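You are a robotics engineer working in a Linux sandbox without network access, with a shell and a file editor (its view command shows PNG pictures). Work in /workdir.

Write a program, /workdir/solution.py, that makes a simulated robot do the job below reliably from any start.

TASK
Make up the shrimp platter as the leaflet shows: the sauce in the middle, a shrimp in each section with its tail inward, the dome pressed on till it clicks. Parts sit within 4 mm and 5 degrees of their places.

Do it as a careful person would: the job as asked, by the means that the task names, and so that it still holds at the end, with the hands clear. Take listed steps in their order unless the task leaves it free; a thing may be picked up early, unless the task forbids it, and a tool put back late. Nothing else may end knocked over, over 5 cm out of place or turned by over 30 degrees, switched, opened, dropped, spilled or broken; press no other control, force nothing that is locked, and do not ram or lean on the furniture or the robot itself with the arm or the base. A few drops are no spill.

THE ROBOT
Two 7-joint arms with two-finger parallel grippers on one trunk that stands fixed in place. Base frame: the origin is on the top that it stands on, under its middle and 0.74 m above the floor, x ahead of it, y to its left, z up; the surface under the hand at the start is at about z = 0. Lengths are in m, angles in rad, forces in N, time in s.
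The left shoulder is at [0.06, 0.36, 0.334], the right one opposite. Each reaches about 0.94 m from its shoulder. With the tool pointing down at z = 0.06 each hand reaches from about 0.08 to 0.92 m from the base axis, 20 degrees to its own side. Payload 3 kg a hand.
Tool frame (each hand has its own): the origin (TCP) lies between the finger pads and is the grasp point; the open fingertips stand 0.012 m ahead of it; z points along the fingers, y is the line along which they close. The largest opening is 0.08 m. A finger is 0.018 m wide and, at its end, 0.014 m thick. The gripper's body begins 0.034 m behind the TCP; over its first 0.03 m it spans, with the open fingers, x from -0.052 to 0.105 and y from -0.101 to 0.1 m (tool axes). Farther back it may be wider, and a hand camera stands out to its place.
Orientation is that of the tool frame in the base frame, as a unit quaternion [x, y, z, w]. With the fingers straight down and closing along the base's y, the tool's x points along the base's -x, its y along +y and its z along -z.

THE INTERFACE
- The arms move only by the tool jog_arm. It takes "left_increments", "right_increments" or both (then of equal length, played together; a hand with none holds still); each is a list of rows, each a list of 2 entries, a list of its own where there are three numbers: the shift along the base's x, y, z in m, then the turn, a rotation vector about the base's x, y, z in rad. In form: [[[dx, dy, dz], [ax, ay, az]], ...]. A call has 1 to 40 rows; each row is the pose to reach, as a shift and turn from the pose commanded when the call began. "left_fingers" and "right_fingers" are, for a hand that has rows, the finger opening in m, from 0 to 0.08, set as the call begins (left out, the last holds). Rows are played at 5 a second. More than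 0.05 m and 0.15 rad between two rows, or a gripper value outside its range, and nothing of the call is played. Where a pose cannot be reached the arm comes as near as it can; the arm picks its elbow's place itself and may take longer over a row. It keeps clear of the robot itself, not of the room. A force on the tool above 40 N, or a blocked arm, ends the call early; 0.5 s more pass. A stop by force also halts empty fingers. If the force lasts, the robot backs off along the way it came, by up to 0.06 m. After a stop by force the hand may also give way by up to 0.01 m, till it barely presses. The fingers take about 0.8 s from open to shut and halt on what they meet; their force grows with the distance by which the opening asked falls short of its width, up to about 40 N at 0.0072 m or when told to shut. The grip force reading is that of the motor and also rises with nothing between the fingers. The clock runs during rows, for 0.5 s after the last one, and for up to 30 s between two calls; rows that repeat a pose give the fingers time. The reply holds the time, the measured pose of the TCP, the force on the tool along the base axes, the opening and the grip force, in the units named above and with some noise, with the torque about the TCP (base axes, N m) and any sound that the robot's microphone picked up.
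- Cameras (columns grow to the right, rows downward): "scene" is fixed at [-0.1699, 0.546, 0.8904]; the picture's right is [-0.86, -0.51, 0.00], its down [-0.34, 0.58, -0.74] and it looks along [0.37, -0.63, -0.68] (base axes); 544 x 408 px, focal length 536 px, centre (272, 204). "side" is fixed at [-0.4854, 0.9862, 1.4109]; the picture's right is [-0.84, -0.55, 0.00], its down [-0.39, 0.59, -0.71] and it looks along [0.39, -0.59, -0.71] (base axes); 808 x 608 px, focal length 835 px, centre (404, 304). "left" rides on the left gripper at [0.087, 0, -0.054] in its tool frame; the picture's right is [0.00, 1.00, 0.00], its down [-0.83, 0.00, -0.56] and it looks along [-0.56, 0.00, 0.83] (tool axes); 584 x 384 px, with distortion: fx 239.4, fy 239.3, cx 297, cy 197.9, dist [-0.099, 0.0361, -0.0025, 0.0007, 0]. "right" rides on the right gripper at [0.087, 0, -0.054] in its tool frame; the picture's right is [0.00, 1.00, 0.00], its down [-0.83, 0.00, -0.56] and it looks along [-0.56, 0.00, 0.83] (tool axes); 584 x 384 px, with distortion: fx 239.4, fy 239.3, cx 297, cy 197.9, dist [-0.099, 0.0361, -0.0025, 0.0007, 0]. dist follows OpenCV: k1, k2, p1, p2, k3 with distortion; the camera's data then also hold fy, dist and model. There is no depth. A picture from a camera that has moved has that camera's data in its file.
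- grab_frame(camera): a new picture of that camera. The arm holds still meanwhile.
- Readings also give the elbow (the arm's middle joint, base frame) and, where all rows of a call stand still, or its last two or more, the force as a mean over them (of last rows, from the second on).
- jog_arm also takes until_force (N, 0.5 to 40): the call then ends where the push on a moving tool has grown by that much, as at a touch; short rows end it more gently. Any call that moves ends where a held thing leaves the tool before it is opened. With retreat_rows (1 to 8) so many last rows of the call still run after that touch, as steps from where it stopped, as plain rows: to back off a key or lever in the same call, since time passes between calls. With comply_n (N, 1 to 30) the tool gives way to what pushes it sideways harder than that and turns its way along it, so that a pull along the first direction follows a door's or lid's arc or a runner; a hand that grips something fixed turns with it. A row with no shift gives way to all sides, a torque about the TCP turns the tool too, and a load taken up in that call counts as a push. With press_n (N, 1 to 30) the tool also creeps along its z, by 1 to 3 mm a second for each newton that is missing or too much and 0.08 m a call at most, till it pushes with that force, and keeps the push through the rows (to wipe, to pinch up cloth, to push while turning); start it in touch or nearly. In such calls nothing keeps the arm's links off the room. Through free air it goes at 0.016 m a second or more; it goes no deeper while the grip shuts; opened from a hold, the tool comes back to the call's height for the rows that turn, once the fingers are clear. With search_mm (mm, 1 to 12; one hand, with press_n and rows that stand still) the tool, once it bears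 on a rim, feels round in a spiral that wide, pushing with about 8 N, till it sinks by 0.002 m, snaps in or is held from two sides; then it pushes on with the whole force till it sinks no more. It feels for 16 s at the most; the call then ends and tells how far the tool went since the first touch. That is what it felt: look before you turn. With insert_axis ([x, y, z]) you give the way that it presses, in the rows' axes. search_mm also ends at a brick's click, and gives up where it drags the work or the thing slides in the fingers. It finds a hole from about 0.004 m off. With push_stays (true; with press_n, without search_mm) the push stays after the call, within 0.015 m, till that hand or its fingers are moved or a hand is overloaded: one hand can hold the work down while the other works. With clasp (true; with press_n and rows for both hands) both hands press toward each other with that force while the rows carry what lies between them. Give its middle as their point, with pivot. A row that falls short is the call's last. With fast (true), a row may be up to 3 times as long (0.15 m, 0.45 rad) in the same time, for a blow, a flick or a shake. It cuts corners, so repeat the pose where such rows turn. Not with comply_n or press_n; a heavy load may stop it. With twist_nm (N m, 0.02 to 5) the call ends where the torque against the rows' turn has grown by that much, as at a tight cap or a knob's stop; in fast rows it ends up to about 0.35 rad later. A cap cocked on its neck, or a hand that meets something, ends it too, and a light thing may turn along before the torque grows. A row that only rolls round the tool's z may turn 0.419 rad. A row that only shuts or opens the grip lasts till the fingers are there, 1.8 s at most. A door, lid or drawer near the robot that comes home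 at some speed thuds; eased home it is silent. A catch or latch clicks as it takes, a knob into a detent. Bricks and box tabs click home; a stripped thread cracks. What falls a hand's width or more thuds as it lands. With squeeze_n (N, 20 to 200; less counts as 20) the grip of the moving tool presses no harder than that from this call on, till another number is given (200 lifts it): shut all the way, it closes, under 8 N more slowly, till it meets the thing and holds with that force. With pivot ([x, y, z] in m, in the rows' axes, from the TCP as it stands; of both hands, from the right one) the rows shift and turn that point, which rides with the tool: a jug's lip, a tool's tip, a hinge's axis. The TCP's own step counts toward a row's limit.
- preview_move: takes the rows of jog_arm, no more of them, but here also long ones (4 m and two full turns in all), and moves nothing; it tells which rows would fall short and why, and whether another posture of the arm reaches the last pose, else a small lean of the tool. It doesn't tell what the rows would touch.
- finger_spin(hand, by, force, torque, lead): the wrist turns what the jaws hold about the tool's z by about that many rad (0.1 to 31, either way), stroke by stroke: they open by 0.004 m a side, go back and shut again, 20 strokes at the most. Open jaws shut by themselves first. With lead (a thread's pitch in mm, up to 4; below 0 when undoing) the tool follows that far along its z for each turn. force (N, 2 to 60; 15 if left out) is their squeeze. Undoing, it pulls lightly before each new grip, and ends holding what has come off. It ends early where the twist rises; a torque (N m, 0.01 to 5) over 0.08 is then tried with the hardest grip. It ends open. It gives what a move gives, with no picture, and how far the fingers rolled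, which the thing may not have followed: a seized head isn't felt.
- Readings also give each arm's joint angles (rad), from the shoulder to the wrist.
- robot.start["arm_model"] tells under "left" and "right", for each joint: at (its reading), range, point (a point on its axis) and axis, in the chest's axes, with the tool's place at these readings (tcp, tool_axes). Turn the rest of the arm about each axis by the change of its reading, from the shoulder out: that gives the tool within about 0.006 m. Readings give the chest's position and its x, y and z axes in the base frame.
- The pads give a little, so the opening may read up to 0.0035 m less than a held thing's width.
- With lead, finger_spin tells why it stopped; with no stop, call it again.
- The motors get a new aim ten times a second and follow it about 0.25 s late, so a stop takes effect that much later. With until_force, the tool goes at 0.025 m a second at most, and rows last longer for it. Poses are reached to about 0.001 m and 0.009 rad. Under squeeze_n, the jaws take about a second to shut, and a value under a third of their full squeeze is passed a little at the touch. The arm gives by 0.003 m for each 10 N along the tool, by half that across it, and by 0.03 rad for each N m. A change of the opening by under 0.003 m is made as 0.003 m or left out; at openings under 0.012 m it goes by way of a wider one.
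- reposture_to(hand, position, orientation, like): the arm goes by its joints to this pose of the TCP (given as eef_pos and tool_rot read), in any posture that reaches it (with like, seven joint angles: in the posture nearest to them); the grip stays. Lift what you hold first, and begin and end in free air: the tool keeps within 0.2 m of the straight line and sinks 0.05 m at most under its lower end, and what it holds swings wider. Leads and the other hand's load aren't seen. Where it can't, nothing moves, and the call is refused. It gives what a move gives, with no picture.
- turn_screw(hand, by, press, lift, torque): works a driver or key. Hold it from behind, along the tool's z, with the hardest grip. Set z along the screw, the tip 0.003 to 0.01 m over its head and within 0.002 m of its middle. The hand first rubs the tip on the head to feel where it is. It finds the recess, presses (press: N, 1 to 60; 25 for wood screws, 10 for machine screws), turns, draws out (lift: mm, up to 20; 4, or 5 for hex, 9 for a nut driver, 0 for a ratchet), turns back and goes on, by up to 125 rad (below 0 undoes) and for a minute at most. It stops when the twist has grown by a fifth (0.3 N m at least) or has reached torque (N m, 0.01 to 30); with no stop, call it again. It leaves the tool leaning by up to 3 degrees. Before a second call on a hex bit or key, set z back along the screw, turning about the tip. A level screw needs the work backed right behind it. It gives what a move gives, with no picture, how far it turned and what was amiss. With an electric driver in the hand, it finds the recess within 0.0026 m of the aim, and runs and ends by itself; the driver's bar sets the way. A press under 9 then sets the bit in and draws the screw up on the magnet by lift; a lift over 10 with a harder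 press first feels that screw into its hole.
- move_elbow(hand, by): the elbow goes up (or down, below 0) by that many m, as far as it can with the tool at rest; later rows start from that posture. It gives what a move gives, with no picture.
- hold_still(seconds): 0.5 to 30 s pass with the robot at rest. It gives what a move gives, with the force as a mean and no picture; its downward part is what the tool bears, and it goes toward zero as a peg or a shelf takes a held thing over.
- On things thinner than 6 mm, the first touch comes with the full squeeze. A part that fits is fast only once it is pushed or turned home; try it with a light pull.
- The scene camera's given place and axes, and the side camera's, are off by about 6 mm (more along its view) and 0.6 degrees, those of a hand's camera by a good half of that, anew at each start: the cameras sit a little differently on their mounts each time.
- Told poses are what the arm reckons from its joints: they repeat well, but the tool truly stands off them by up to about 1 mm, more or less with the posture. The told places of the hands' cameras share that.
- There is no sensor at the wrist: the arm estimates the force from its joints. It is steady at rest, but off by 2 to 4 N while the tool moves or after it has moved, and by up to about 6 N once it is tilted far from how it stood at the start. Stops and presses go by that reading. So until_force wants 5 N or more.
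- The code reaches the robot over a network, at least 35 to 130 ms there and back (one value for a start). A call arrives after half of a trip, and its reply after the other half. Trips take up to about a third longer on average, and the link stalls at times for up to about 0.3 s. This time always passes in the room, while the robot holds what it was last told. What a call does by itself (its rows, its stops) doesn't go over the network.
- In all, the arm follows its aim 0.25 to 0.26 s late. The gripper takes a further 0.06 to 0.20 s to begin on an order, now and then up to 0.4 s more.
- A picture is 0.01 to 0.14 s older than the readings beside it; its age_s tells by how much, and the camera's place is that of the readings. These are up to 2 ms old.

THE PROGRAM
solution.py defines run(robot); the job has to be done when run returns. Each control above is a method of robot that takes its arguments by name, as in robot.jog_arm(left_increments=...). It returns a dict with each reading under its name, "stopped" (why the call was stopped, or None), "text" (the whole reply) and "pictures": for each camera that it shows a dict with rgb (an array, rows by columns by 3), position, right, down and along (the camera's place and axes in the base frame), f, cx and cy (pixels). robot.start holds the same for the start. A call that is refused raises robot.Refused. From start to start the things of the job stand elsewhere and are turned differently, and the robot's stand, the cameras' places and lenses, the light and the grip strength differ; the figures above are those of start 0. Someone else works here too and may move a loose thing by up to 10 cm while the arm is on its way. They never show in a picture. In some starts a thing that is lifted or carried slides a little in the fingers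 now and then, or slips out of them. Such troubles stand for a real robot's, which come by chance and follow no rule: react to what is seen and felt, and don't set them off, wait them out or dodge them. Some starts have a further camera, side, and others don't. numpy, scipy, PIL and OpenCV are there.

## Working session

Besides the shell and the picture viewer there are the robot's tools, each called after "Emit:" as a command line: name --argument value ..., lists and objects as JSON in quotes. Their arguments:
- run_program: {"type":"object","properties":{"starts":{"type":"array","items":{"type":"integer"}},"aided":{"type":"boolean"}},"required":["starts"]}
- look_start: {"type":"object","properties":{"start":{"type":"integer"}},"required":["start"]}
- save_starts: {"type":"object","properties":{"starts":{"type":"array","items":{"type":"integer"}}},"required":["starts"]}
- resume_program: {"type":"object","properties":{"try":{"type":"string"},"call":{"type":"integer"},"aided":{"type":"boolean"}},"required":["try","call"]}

Start 0 reads:
time: 0.0
left_eef_pos: [0.6644, 0.0725, 0.2369]
left_tool_rot: [-0.001, 1.0, 0.0, 0.001]
left_force: [0.0, 0.0, 0.0]
left_torque: [0.0, 0.0, 0.0]
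left_finger_gap: 0.08
left_gripper_force: 0.0
left_joint angles: [0.414, 0.457, 0.035, 1.684, -0.019, 1.0, 0.456]
left_elbow: [0.254, 0.2721, 0.5808]
right_eef_pos: [0.4627, -0.4873, 0.3085]
right_tool_rot: [0.0, 1.0, 0.0, 0.0]
right_force: [0.0, 0.0, 0.0]
right_torque: [0.0, 0.0, 0.0]
right_finger_gap: 0.08
right_gripper_force: 0.1
right_joint angles: [-0.323, -0.353, 0.016, 2.508, 0.005, 0.984, -0.311]
right_elbow: [0.0308, -0.349, 0.6589]
chest position: [-0.0001, -0.0002, 0.3342]
chest axes: [[1.0, 0.0004, 0.0], [-0.0004, 1.0, 0.0], [0.0, 0.0, 1.0]]
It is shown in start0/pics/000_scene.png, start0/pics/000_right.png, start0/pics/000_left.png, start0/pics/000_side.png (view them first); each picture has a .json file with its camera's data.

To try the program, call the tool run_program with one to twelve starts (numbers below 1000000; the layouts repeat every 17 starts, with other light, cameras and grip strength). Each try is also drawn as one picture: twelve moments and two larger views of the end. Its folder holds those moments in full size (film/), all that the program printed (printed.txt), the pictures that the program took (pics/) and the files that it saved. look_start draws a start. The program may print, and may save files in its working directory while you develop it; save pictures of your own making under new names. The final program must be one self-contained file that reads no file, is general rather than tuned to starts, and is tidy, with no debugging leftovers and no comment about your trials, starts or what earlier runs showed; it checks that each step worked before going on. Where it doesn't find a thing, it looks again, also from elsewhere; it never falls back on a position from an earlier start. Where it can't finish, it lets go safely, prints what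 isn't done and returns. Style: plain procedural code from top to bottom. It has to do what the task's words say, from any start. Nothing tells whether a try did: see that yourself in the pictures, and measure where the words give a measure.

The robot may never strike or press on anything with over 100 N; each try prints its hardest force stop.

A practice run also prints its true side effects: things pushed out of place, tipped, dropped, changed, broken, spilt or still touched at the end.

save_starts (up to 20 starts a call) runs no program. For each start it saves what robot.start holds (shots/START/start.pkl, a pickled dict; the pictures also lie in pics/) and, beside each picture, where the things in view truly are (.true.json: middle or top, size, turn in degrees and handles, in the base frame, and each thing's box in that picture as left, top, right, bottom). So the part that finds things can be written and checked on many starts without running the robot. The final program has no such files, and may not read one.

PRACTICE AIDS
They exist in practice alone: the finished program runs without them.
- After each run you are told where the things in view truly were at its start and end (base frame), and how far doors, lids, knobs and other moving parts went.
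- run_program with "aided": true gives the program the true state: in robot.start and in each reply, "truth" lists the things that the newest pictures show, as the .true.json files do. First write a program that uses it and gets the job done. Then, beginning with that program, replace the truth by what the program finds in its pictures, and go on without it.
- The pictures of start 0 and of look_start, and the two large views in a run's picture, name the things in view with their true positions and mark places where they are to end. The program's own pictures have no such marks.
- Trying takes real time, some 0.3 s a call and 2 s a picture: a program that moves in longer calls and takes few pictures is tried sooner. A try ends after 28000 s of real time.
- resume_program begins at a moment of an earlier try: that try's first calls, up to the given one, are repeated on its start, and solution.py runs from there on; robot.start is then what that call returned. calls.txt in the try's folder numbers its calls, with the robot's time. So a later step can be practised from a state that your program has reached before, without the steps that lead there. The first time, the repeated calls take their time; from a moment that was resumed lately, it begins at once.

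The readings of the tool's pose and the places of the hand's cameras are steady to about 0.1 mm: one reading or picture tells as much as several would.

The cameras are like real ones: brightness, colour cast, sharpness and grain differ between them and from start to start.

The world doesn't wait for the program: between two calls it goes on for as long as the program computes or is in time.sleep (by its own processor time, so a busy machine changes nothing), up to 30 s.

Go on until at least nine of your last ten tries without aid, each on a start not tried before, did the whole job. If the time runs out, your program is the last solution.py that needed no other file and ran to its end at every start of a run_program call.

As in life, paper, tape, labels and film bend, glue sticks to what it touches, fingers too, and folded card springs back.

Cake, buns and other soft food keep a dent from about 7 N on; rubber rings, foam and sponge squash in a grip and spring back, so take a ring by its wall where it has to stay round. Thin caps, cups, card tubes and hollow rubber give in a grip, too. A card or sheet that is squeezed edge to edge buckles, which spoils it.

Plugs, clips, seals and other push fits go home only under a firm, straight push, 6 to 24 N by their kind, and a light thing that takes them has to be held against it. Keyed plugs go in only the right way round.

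```bash
cd /workdir; ls -laR . | head -50; cat start0/pics/*.json
```

```text
.:
total 16
drwxr-xr-x  4 agent agent 4096 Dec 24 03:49 .
drwxr-xr-x 22 root  root  4096 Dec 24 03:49 ..
drwxr-xr-x  2 agent agent 4096 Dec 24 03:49 pics
drwxr-xr-x  3 agent agent 4096 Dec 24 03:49 start0

./pics:
total 8
drwxr-xr-x 2 agent agent 4096 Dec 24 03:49 .
drwxr-xr-x 4 agent agent 4096 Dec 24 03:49 ..

./start0:
total 12
drwxr-xr-x 3 agent agent 4096 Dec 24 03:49 .
drwxr-xr-x 4 agent agent 4096 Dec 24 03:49 ..
drwxr-xr-x 2 agent agent 4096 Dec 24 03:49 pics

./start0/pics:
total 1564
drwxr-xr-x 2 agent agent   4096 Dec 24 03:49 .
drwxr-xr-x 3 agent agent   4096 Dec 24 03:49 ..
-rw-r--r-- 1 agent agent    273 Jan  1  1970 000_left.json
-rw-r--r-- 1 agent agent 240513 Jan  1  1970 000_left.png
-rw-r--r-- 1 agent agent    275 Jan  1  1970 000_right.json
-rw-r--r-- 1 agent agent 315010 Jan  1  1970 000_right.png
-rw-r--r-- 1 agent agent    198 Jan  1  1970 000_scene.json
-rw-r--r-- 1 agent agent 336159 Jan  1  1970 000_scene.png
-rw-r--r-- 1 agent agent    199 Jan  1  1970 000_side.json
-rw-r--r-- 1 agent agent 678659 Jan  1  1970 000_side.png
{"position": [0.5779, 0.0731, 0.2912], "right": [-0.0011, 1.0, -0.0004], "down": [0.8274, 0.0011, 0.5617], "along": [0.5617, 0.0003, -0.8274], "f": 239.4, "cx": 297.0, "cy": 197.9, "fy": 239.3, "dist": [-0.099, 0.0361, -0.0025, 0.0007, 0], "model": "radial", "age_s": 0.04}{"position": [0.3765, -0.487, 0.3618], "right": [-0.0005, 1.0, -0.0005], "down": [0.8277, 0.0007, 0.5611], "along": [0.5611, -0.0001, -0.8277], "f": 239.4, "cx": 297.0, "cy": 197.9, "fy": 239.3, "dist": [-0.099, 0.0361, -0.0025, 0.0007, 0], "model": "radial", "age_s": 0.056}{"position": [-0.1699, 0.546, 0.8904], "right": [-0.863, -0.5052, 0.0], "down": [-0.3423, 0.5848, -0.7354],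 "along": [0.3715, -0.6347, -0.6776], "f": 536.4, "cx": 272.0, "cy": 204.0, "age_s": 0.127}{"position": [-0.4854, 0.9862, 1.4109], "right": [-0.8356, -0.5493, 0.0], "down": [-0.3879, 0.5901, -0.7081], "along": [0.389, -0.5917, -0.7061], "f": 835.2, "cx": 404.0, "cy": 304.0, "age_s": 0.078}
```

View /workdir/start0/pics/000_scene.png

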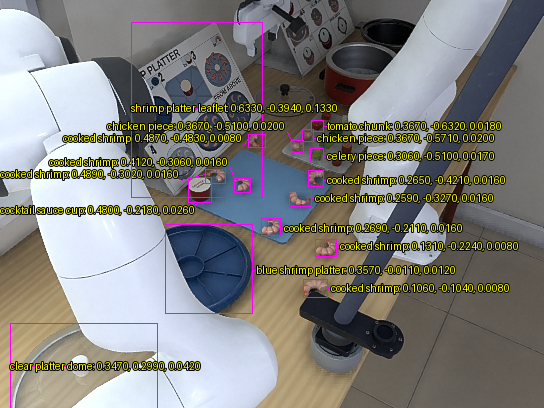

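View /workdir/start0/pics/000_right.png

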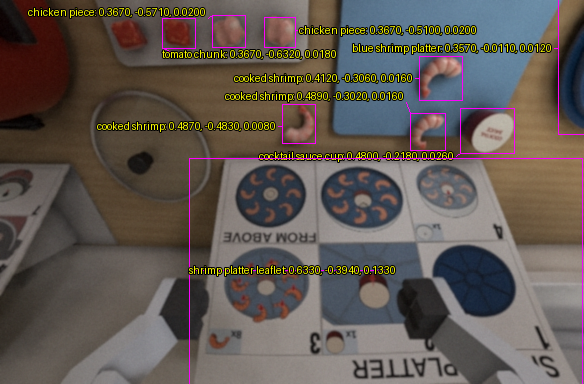

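View /workdir/start0/pics/000_left.png

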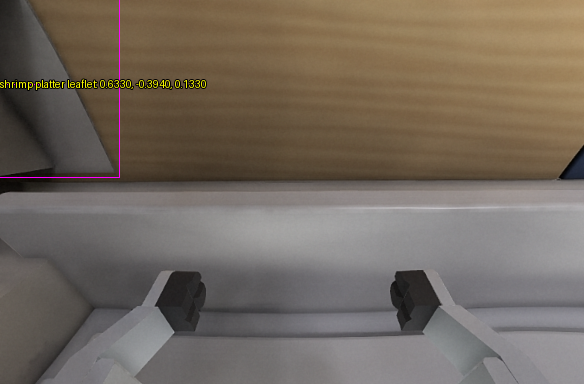

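View /workdir/start0/pics/000_side.png

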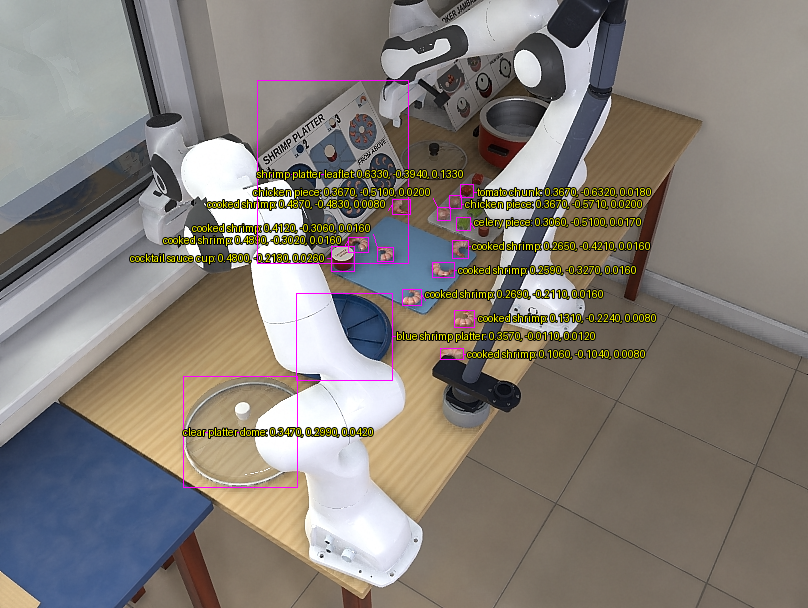

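Emit:
save_starts --starts '[0,1,2,3,4,5,6,7,8,9,10,11,12,13,14,15,16]'

```text
shots/0: start.pkl, pics/000_scene.true.json, pics/000_right.true.json, pics/000_left.true.json, pics/000_side.true.json
shots/1: start.pkl, pics/000_scene.true.json, pics/000_right.true.json, pics/000_left.true.json, pics/000_side.true.json
shots/2: start.pkl, pics/000_scene.true.json, pics/000_right.true.json, pics/000_left.true.json, pics/000_side.true.json
shots/3: start.pkl, pics/000_scene.true.json, pics/000_right.true.json, pics/000_left.true.json, pics/000_side.true.json
shots/4: start.pkl, pics/000_scene.true.json, pics/000_right.true.json, pics/000_left.true.json, pics/000_side.true.json
shots/5: start.pkl, pics/000_scene.true.json, pics/000_right.true.json, pics/000_left.true.json, pics/000_side.true.json
shots/6: start.pkl, pics/000_scene.true.json, pics/000_right.true.json, pics/000_left.true.json, pics/000_side.true.json
shots/7: start.pkl, pics/000_scene.true.json, pics/000_right.true.json, pics/000_left.true.json, pics/000_side.true.json
shots/8: start.pkl, pics/000_scene.true.json, pics/000_right.true.json, pics/000_left.true.json, pics/000_side.true.json
shots/9: start.pkl, pics/000_scene.true.json, pics/000_right.true.json, pics/000_left.true.json, pics/000_side.true.json
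shots/10: start.pkl, pics/000_scene.true.json, pics/000_right.true.json, pics/000_left.true.json, pics/000_side.true.json
shots/11: start.pkl, pics/000_scene.true.json, pics/000_right.true.json, pics/000_left.true.json, pics/000_side.true.json
shots/12: start.pkl, pics/000_scene.true.json, pics/000_right.true.json, pics/000_left.true.json, pics/000_side.true.json
shots/13: start.pkl, pics/000_scene.true.json, pics/000_right.true.json, pics/000_left.true.json, pics/000_side.true.json
shots/14: start.pkl, pics/000_scene.true.json, pics/000_right.true.json, pics/000_left.true.json, pics/000_side.true.json
shots/15: start.pkl, pics/000_scene.true.json, pics/000_right.true.json, pics/000_left.true.json, pics/000_side.true.json
shots/16: start.pkl, pics/000_scene.true.json, pics/000_right.true.json, pics/000_left.true.json, pics/000_side.true.json
```

```bash
cd /workdir; ls -R shots | head -40; nproc; free -g; python3 -V; python3 -c "import cv2, scipy, numpy; print(cv2.__version__, scipy.__version__, numpy.__version__)"; pip list 2>/dev/null
```

```text
shots:
0
1
10
11
12
13
14
15
16
2
3
4
5
6
7
8
9

shots/0:
pics
start.pkl

shots/0/pics:
000_left.json
000_left.png
000_left.true.json
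000_right.json
000_right.png
000_right.true.json
000_scene.json
000_scene.png
000_scene.true.json
000_side.json
000_side.png
000_side.true.json

shots/1:
pics
start.pkl
2
               total        used        free      shared  buff/cache   available
Mem:               3           0           3           0           0           3
Swap:              0           0           0
Python 3.13.15
4.12.0 1.16.1 2.3.5
```

```bash
cd /workdir; for f in shots/0/pics/*.true.json; do echo $f; cat $f; echo; done; python3 -c "
import pickle
d=pickle.load(open('shots/0/start.pkl','rb'))
for k,v in d.items():
    if k=='pictures':
        for c,p in v.items(): print(c,{a:(b if a!='rgb' else b.shape) for a,b in p.items()})
    else: print(k,v)
"
```

```text
shots/0/pics/000_left.true.json
{"time_s": 0.0, "things": [{"name": "blue shrimp platter", "centre": [0.357, -0.011, 0.012], "size": [0.268, 0.268, 0.024], "yaw": -91.0, "tilt": 0, "foot_top_z": [0.0, 0.024]}, {"name": "cocktail sauce cup", "centre": [0.48, -0.218, 0.026], "size": [0.056, 0.056, 0.036], "yaw": -102.0, "tilt": 0, "foot_top_z": [0.008, 0.044]}, {"name": "cooked shrimp", "centre": [0.106, -0.104, 0.008], "size": [0.056, 0.036, 0.016], "yaw": -106.0, "tilt": 0, "foot_top_z": [0.0, 0.016]}, {"name": "cooked shrimp", "centre": [0.131, -0.224, 0.008], "size": [0.056, 0.036, 0.016], "yaw": 96.0, "tilt": 0, "foot_top_z": [0.0, 0.016]}, {"name": "cooked shrimp", "centre": [0.487, -0.483, 0.008], "size": [0.056, 0.036, 0.016], "yaw": -26.0, "tilt": 0, "foot_top_z": [0.0, 0.016]}, {"name": "cooked shrimp", "centre": [0.412, -0.306, 0.016], "size": [0.056, 0.036, 0.016], "yaw": 139.0, "tilt": 0, "foot_top_z": [0.008, 0.024]}, {"name": "cooked shrimp", "centre": [0.269, -0.211, 0.016], "size": [0.056, 0.036, 0.016], "yaw": 107.0,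 "tilt": 0, "foot_top_z": [0.008, 0.024]}, {"name": "cooked shrimp", "centre": [0.265, -0.421, 0.016], "size": [0.056, 0.036, 0.016], "yaw": -67.0, "tilt": 0, "foot_top_z": [0.008, 0.024]}, {"name": "cooked shrimp", "centre": [0.489, -0.302, 0.016], "size": [0.056, 0.036, 0.016], "yaw": 170.0, "tilt": 0, "foot_top_z": [0.008, 0.024]}, {"name": "cooked shrimp", "centre": [0.259, -0.327, 0.016], "size": [0.056, 0.036, 0.016], "yaw": 15.0, "tilt": 0, "foot_top_z": [0.008, 0.024]}, {"name": "clear platter dome", "centre": [0.347, 0.299, 0.042], "size": [0.26, 0.26, 0.084], "yaw": 86.0, "tilt": 0, "foot_top_z": [0.0, 0.084]}, {"name": "shrimp platter leaflet", "centre": [0.633, -0.394, 0.133], "size": [0.42, 0.193, 0.265], "yaw": -90.0, "tilt": 0, "foot_top_z": [0.0, 0.265], "box": [-18, -11, 119, 177]}, {"name": "chicken piece", "centre": [0.367, -0.51, 0.02], "size": [0.034, 0.029, 0.024], "yaw": -97.0, "tilt": 0, "foot_top_z": [0.008, 0.033]}, {"name": "chicken piece", "centre": [0.367, -0.571, 0.02], "size": [0.034, 0.029, 0.024], "yaw": -70.0, "tilt": 0, "foot_top_z": [0.008, 0.033]}, {"name": "celery piece", "centre": [0.306, -0.51, 0.017], "size": [0.032, 0.03, 0.018], "yaw": -75.0, "tilt": 0, "foot_top_z": [0.008, 0.026]}, {"name": "tomato chunk", "centre": [0.367, -0.632, 0.018], "size": [0.03, 0.027, 0.021], "yaw": -97.0, "tilt": 0, "foot_top_z": [0.008, 0.029]}]}
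shots/0/pics/000_right.true.json
{"time_s": 0.0, "things": [{"name": "blue shrimp platter", "centre": [0.357, -0.011, 0.012], "size": [0.268, 0.268, 0.024], "yaw": -91.0, "tilt": 0, "foot_top_z": [0.0, 0.024], "box": [558, -12, 614, 134]}, {"name": "cocktail sauce cup", "centre": [0.48, -0.218, 0.026], "size": [0.056, 0.056, 0.036], "yaw": -102.0, "tilt": 0, "foot_top_z": [0.008, 0.044], "box": [460, 108, 514, 153]}, {"name": "cooked shrimp", "centre": [0.106, -0.104, 0.008], "size": [0.056, 0.036, 0.016], "yaw": -106.0, "tilt": 0, "foot_top_z": [0.0, 0.016]}, {"name": "cooked shrimp", "centre": [0.131, -0.224, 0.008], "size": [0.056, 0.036, 0.016], "yaw": 96.0, "tilt": 0, "foot_top_z": [0.0, 0.016]}, {"name": "cooked shrimp", "centre": [0.487, -0.483, 0.008], "size": [0.056, 0.036, 0.016], "yaw": -26.0, "tilt": 0, "foot_top_z": [0.0, 0.016], "box": [282, 104, 315, 143]}, {"name": "cooked shrimp", "centre": [0.412, -0.306, 0.016], "size": [0.056, 0.036, 0.016], "yaw": 139.0, "tilt": 0, "foot_top_z": [0.008, 0.024], "box": [419, 56, 462, 100]}, {"name": "cooked shrimp", "centre": [0.269, -0.211, 0.016], "size": [0.056, 0.036, 0.016], "yaw": 107.0, "tilt": 0, "foot_top_z": [0.008, 0.024]}, {"name": "cooked shrimp", "centre": [0.265, -0.421, 0.016], "size": [0.056, 0.036, 0.016], "yaw": -67.0, "tilt": 0, "foot_top_z": [0.008, 0.024]}, {"name": "cooked shrimp", "centre": [0.489, -0.302, 0.016], "size": [0.056, 0.036, 0.016], "yaw": 170.0, "tilt": 0, "foot_top_z": [0.008, 0.024], "box": [410, 113, 445, 150]}, {"name": "cooked shrimp", "centre": [0.259, -0.327, 0.016], "size": [0.056, 0.036, 0.016], "yaw": 15.0, "tilt": 0, "foot_top_z": [0.008, 0.024]}, {"name": "clear platter dome", "centre": [0.347, 0.299, 0.042], "size": [0.26, 0.26, 0.084], "yaw": 86.0, "tilt": 0, "foot_top_z":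 [0.0, 0.084]}, {"name": "shrimp platter leaflet", "centre": [0.633, -0.394, 0.133], "size": [0.42, 0.193, 0.265], "yaw": -90.0, "tilt": 0, "foot_top_z": [0.0, 0.265], "box": [189, 158, 582, 388]}, {"name": "chicken piece", "centre": [0.367, -0.51, 0.02], "size": [0.034, 0.029, 0.024], "yaw": -97.0, "tilt": 0, "foot_top_z": [0.008, 0.033], "box": [264, 17, 295, 47]}, {"name": "chicken piece", "centre": [0.367, -0.571, 0.02], "size": [0.034, 0.029, 0.024], "yaw": -70.0, "tilt": 0, "foot_top_z": [0.008, 0.033], "box": [212, 15, 245, 47]}, {"name": "celery piece", "centre": [0.306, -0.51, 0.017], "size": [0.032, 0.03, 0.018], "yaw": -75.0, "tilt": 0, "foot_top_z": [0.008, 0.026]}, {"name": "tomato chunk", "centre": [0.367, -0.632, 0.018], "size": [0.03, 0.027, 0.021], "yaw": -97.0, "tilt": 0, "foot_top_z": [0.008, 0.029], "box": [162, 18, 195, 48]}]}
shots/0/pics/000_scene.true.json
{"time_s": 0.0, "things": [{"name": "blue shrimp platter", "centre": [0.357, -0.011, 0.012], "size": [0.268, 0.268, 0.024], "yaw": -91.0, "tilt": 0, "foot_top_z": [0.0, 0.024], "box": [165, 224, 252, 313]}, {"name": "cocktail sauce cup", "centre": [0.48, -0.218, 0.026], "size": [0.056, 0.056, 0.036], "yaw": -102.0, "tilt": 0, "foot_top_z": [0.008, 0.044], "box": [188, 177, 211, 202]}, {"name": "cooked shrimp", "centre": [0.106, -0.104, 0.008], "size": [0.056, 0.036, 0.016], "yaw": -106.0, "tilt": 0, "foot_top_z": [0.0, 0.016], "box": [303, 279, 327, 297]}, {"name": "cooked shrimp", "centre": [0.131, -0.224, 0.008], "size": [0.056, 0.036, 0.016], "yaw": 96.0, "tilt": 0, "foot_top_z": [0.0, 0.016], "box": [315, 239, 336, 256]}, {"name": "cooked shrimp", "centre": [0.487, -0.483, 0.008], "size": [0.056, 0.036, 0.016], "yaw": -26.0, "tilt": 0, "foot_top_z": [0.0, 0.016], "box": [248, 134, 265, 147]},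 {"name": "cooked shrimp", "centre": [0.412, -0.306, 0.016], "size": [0.056, 0.036, 0.016], "yaw": 139.0, "tilt": 0, "foot_top_z": [0.008, 0.024], "box": [234, 178, 250, 192]}, {"name": "cooked shrimp", "centre": [0.269, -0.211, 0.016], "size": [0.056, 0.036, 0.016], "yaw": 107.0, "tilt": 0, "foot_top_z": [0.008, 0.024], "box": [261, 218, 280, 235]}, {"name": "cooked shrimp", "centre": [0.265, -0.421, 0.016], "size": [0.056, 0.036, 0.016], "yaw": -67.0, "tilt": 0, "foot_top_z": [0.008, 0.024], "box": [308, 170, 323, 186]}, {"name": "cooked shrimp", "centre": [0.489, -0.302, 0.016], "size": [0.056, 0.036, 0.016], "yaw": 170.0, "tilt": 0, "foot_top_z": [0.008, 0.024], "box": [205, 169, 225, 183]}, {"name": "cooked shrimp", "centre": [0.259, -0.327, 0.016], "size": [0.056, 0.036, 0.016], "yaw": 15.0, "tilt": 0, "foot_top_z": [0.008, 0.024], "box": [289, 191, 311, 206]}, {"name": "clear platter dome", "centre": [0.347, 0.299, 0.042], "size": [0.26, 0.26, 0.084], "yaw": 86.0, "tilt": 0, "foot_top_z": [0.0, 0.084], "box": [10, 323, 157, 408]}, {"name": "shrimp platter leaflet", "centre": [0.633, -0.394, 0.133], "size": [0.42, 0.193, 0.265], "yaw": -90.0, "tilt": 0, "foot_top_z": [0.0, 0.265], "box": [131, 22, 262, 197]}, {"name": "chicken piece", "centre": [0.367, -0.51, 0.02], "size": [0.034, 0.029, 0.024], "yaw": -97.0, "tilt": 0, "foot_top_z": [0.008, 0.033], "box": [291, 140, 303, 152]}, {"name": "chicken piece", "centre": [0.367, -0.571, 0.02], "size": [0.034, 0.029, 0.024], "yaw": -70.0, "tilt": 0, "foot_top_z": [0.008, 0.033], "box": [302, 129, 313, 141]}, {"name": "celery piece", "centre": [0.306, -0.51, 0.017], "size": [0.032, 0.03, 0.018], "yaw": -75.0, "tilt": 0, "foot_top_z": [0.008, 0.026], "box": [310, 148, 323, 161]}, {"name": "tomato chunk", "centre": [0.367, -0.632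, 0.018], "size": [0.03, 0.027, 0.021], "yaw": -97.0, "tilt": 0, "foot_top_z": [0.008, 0.029], "box": [311, 120, 323, 131]}]}
shots/0/pics/000_side.true.json
{"time_s": 0.0, "things": [{"name": "blue shrimp platter", "centre": [0.357, -0.011, 0.012], "size": [0.268, 0.268, 0.024], "yaw": -91.0, "tilt": 0, "foot_top_z": [0.0, 0.024], "box": [296, 293, 392, 380]}, {"name": "cocktail sauce cup", "centre": [0.48, -0.218, 0.026], "size": [0.056, 0.056, 0.036], "yaw": -102.0, "tilt": 0, "foot_top_z": [0.008, 0.044], "box": [331, 246, 354, 271]}, {"name": "cooked shrimp", "centre": [0.106, -0.104, 0.008], "size": [0.056, 0.036, 0.016], "yaw": -106.0, "tilt": 0, "foot_top_z": [0.0, 0.016], "box": [440, 348, 463, 359]}, {"name": "cooked shrimp", "centre": [0.131, -0.224, 0.008], "size": [0.056, 0.036, 0.016], "yaw": 96.0, "tilt": 0, "foot_top_z": [0.0, 0.016], "box": [454, 310, 474, 327]}, {"name": "cooked shrimp", "centre": [0.487, -0.483, 0.008], "size": [0.056, 0.036, 0.016], "yaw": -26.0, "tilt": 0, "foot_top_z": [0.0, 0.016], "box": [392, 199, 410, 214]}, {"name": "cooked shrimp", "centre": [0.412, -0.306, 0.016], "size": [0.056, 0.036, 0.016], "yaw": 139.0, "tilt": 0, "foot_top_z": [0.008, 0.024], "box": [377, 247, 393, 261]}, {"name": "cooked shrimp", "centre": [0.269, -0.211, 0.016], "size": [0.056, 0.036, 0.016], "yaw": 107.0, "tilt": 0, "foot_top_z": [0.008, 0.024], "box": [402, 289, 421, 305]}, {"name": "cooked shrimp", "centre": [0.265, -0.421, 0.016], "size": [0.056, 0.036, 0.016], "yaw": -67.0, "tilt": 0, "foot_top_z": [0.008, 0.024], "box": [452, 240, 468, 258]}, {"name": "cooked shrimp", "centre": [0.489, -0.302, 0.016], "size": [0.056, 0.036, 0.016], "yaw": 170.0, "tilt": 0, "foot_top_z": [0.008, 0.024], "box": [348, 237, 368, 252]}, {"name": "cooked shrimp", "centre":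 [0.259, -0.327, 0.016], "size": [0.056, 0.036, 0.016], "yaw": 15.0, "tilt": 0, "foot_top_z": [0.008, 0.024], "box": [432, 262, 454, 277]}, {"name": "clear platter dome", "centre": [0.347, 0.299, 0.042], "size": [0.26, 0.26, 0.084], "yaw": 86.0, "tilt": 0, "foot_top_z": [0.0, 0.084], "box": [183, 376, 297, 487]}, {"name": "shrimp platter leaflet", "centre": [0.633, -0.394, 0.133], "size": [0.42, 0.193, 0.265], "yaw": -90.0, "tilt": 0, "foot_top_z": [0.0, 0.265], "box": [257, 80, 408, 263]}, {"name": "chicken piece", "centre": [0.367, -0.51, 0.02], "size": [0.034, 0.029, 0.024], "yaw": -97.0, "tilt": 0, "foot_top_z": [0.008, 0.033], "box": [437, 207, 450, 220]}, {"name": "chicken piece", "centre": [0.367, -0.571, 0.02], "size": [0.034, 0.029, 0.024], "yaw": -70.0, "tilt": 0, "foot_top_z": [0.008, 0.033], "box": [449, 195, 461, 208]}, {"name": "celery piece", "centre": [0.306, -0.51, 0.017], "size": [0.032, 0.03, 0.018], "yaw": -75.0, "tilt": 0, "foot_top_z": [0.008, 0.026], "box": [456, 217, 470, 230]}, {"name": "tomato chunk", "centre": [0.367, -0.632, 0.018], "size": [0.03, 0.027, 0.021], "yaw": -97.0, "tilt": 0, "foot_top_z": [0.008, 0.029], "box": [460, 184, 473, 197]}]}
stopped None
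text time: 0.0
left_eef_pos: [0.6644, 0.0725, 0.2369]
left_tool_rot: [-0.001, 1.0, 0.0, 0.001]
left_force: [0.0, 0.0, 0.0]
left_torque: [0.0, 0.0, 0.0]
left_finger_gap: 0.08
left_gripper_force: 0.0
left_joint angles: [0.414, 0.457, 0.035, 1.684, -0.019, 1.0, 0.456]
left_elbow: [0.254, 0.2721, 0.5808]
right_eef_pos: [0.4627, -0.4873, 0.3085]
right_tool_rot: [0.0, 1.0, 0.0, 0.0]
right_force: [0.0, 0.0, 0.0]
right_torque: [0.0, 0.0, 0.0]
right_finger_gap: 0.08
right_gripper_force: 0.1
right_joint angles: [-0.323, -0.353, 0.016, 2.508, 0.005, 0.984, -0.311]
right_elbow: [0.0308, -0.349, 0.6589]
chest position: [-0.0001, -0.0002, 0.3342]
chest axes: [[1.0, 0.0004, 0.0], [-0.0004, 1.0, 0.0], [0.0, 0.0, 1.0]]
time 0.0
left_eef_pos [0.6644, 0.0725, 0.2369]
left_tool_rot [-0.001, 1.0, 0.0, 0.001]
left_force [0.0, 0.0, 0.0]
left_torque [0.0, 0.0, 0.0]
left_finger_gap 0.08
left_gripper_force 0.0
left_joint angles [0.414, 0.457, 0.035, 1.684, -0.019, 1.0, 0.456]
left_elbow [0.254, 0.2721, 0.5808]
right_eef_pos [0.4627, -0.4873, 0.3085]
right_tool_rot [0.0, 1.0, 0.0, 0.0]
right_force [0.0, 0.0, 0.0]
right_torque [0.0, 0.0, 0.0]
right_finger_gap 0.08
right_gripper_force 0.1
right_joint angles [-0.323, -0.353, 0.016, 2.508, 0.005, 0.984, -0.311]
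right_elbow [0.0308, -0.349, 0.6589]
chest position [-0.0001, -0.0002, 0.3342]
chest axes [[1.0, 0.0004, 0.0], [-0.0004, 1.0, 0.0], [0.0, 0.0, 1.0]]
scene {'position': array([-0.1699,  0.546 ,  0.8904]), 'right': array([-0.863 , -0.5052,  0.    ]), 'down': array([-0.3423,  0.5848, -0.7354]), 'along': array([ 0.3715, -0.6347, -0.6776]), 'f': 536.4, 'cx': 272.0, 'cy': 204.0, 'age_s': 0.127, 'rgb': (408, 544, 3)}
right {'position': array([ 0.3765, -0.487 ,  0.3618]), 'right': array([-5.e-04,  1.e+00, -5.e-04]), 'down': array([8.277e-01, 7.000e-04, 5.611e-01]), 'along': array([ 5.611e-01, -1.000e-04, -8.277e-01]), 'f': 239.4, 'cx': 297.0, 'cy': 197.9, 'fy': 239.3, 'dist': array([-0.099 ,  0.0361, -0.0025,  0.0007,  0.    ]), 'model': 'radial', 'age_s': 0.056, 'rgb': (384, 584, 3)}
left {'position': array([0.5779, 0.0731, 0.2912]), 'right': array([-1.1e-03,  1.0e+00, -4.0e-04]), 'down': array([0.8274, 0.0011, 0.5617]), 'along': array([ 5.617e-01,  3.000e-04, -8.274e-01]), 'f': 239.4, 'cx': 297.0, 'cy': 197.9, 'fy': 239.3, 'dist': array([-0.099 ,  0.0361, -0.0025,  0.0007,  0.    ]), 'model': 'radial', 'age_s': 0.04, 'rgb': (384, 584, 3)}
side {'position': array([-0.4854,  0.9862,  1.4109]), 'right': array([-0.8356, -0.5493,  0.    ]), 'down': array([-0.3879,  0.5901, -0.7081]), 'along': array([ 0.389 , -0.5917, -0.7061]), 'f': 835.2, 'cx': 404.0, 'cy': 304.0, 'age_s': 0.078, 'rgb': (608, 808, 3)}
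arm_model {'left': {'at': [0.41417, 0.4564, 0.03526, 1.68354, -0.01868, 1.00042, 0.4564], 'range': [[-2.86234, 2.86234], [-1.72788, 1.72788], [-2.86234, 2.86234], [0.10472, 3.03687], [-2.86234, 2.86234], [-0.57596, 3.12414], [-3.64774, 2.07694]], 'point': [[0.06, 0.36, 0.0], [0.06, 0.36, 0.0], [0.1875, 0.304, 0.2837], [0.2541, 0.2715, 0.2473], [0.5852, 0.111, 0.11], [0.5852, 0.111, 0.11], [0.6643, 0.0722, 0.0031]], 'axis': [[0.0, 0.0, -1.0], [0.4024, 0.9155, 0.0], [-0.4035, 0.1774, -0.8976], [0.4311, 0.9022, -0.0155], [-0.7566, 0.3707, 0.5387], [0.4402, 0.8979, 0.0002], [-0.0015, 0.0005, 1.0]], 'slides': [False, False, False, False, False, False, False], 'tcp': [0.6645, 0.0721, -0.0969], 'tool_axes': [[-1.0, -0.0006, -0.0015], [-0.0006, 1.0, -0.0005], [0.0015, -0.0005, -1.0]]}, 'right': {'at': [-0.32201, -0.35168, 0.01484, 2.50874, 0.00593, 0.98349, -0.31154], 'range': [[-2.86234, 2.86234], [-1.72788, 1.72788], [-2.86234, 2.86234], [0.10472, 3.03687], [-2.86234, 2.86234], [-0.57596, 3.12414], [-3.64774, 2.07694]], 'point': [[0.06, -0.36, 0.0], [0.06, -0.36, 0.0], [-0.0433, -0.3255, 0.2967], [0.0306, -0.3489, 0.3251], [0.3787, -0.4604, 0.1814], [0.3787, -0.4604, 0.1814], [0.4625, -0.4874, 0.0745]], 'axis': [[0.0, 0.0, 1.0], [0.3165, 0.9486, 0.0], [-0.3268, 0.109, 0.9388], [0.3032, 0.9529, -0.0051], [0.7929, -0.2553, -0.5533], [0.3064, 0.9519, -0.0002], [0.0009, -0.0005, -1.0]], 'slides': [False, False, False, False, False, False, False], 'tcp': [0.4626, -0.4875, -0.0255], 'tool_axes': [[-1.0, -0.0001, -0.0009], [-0.0001, 1.0, -0.0005], [0.0009, -0.0005, -1.0]]}}
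```

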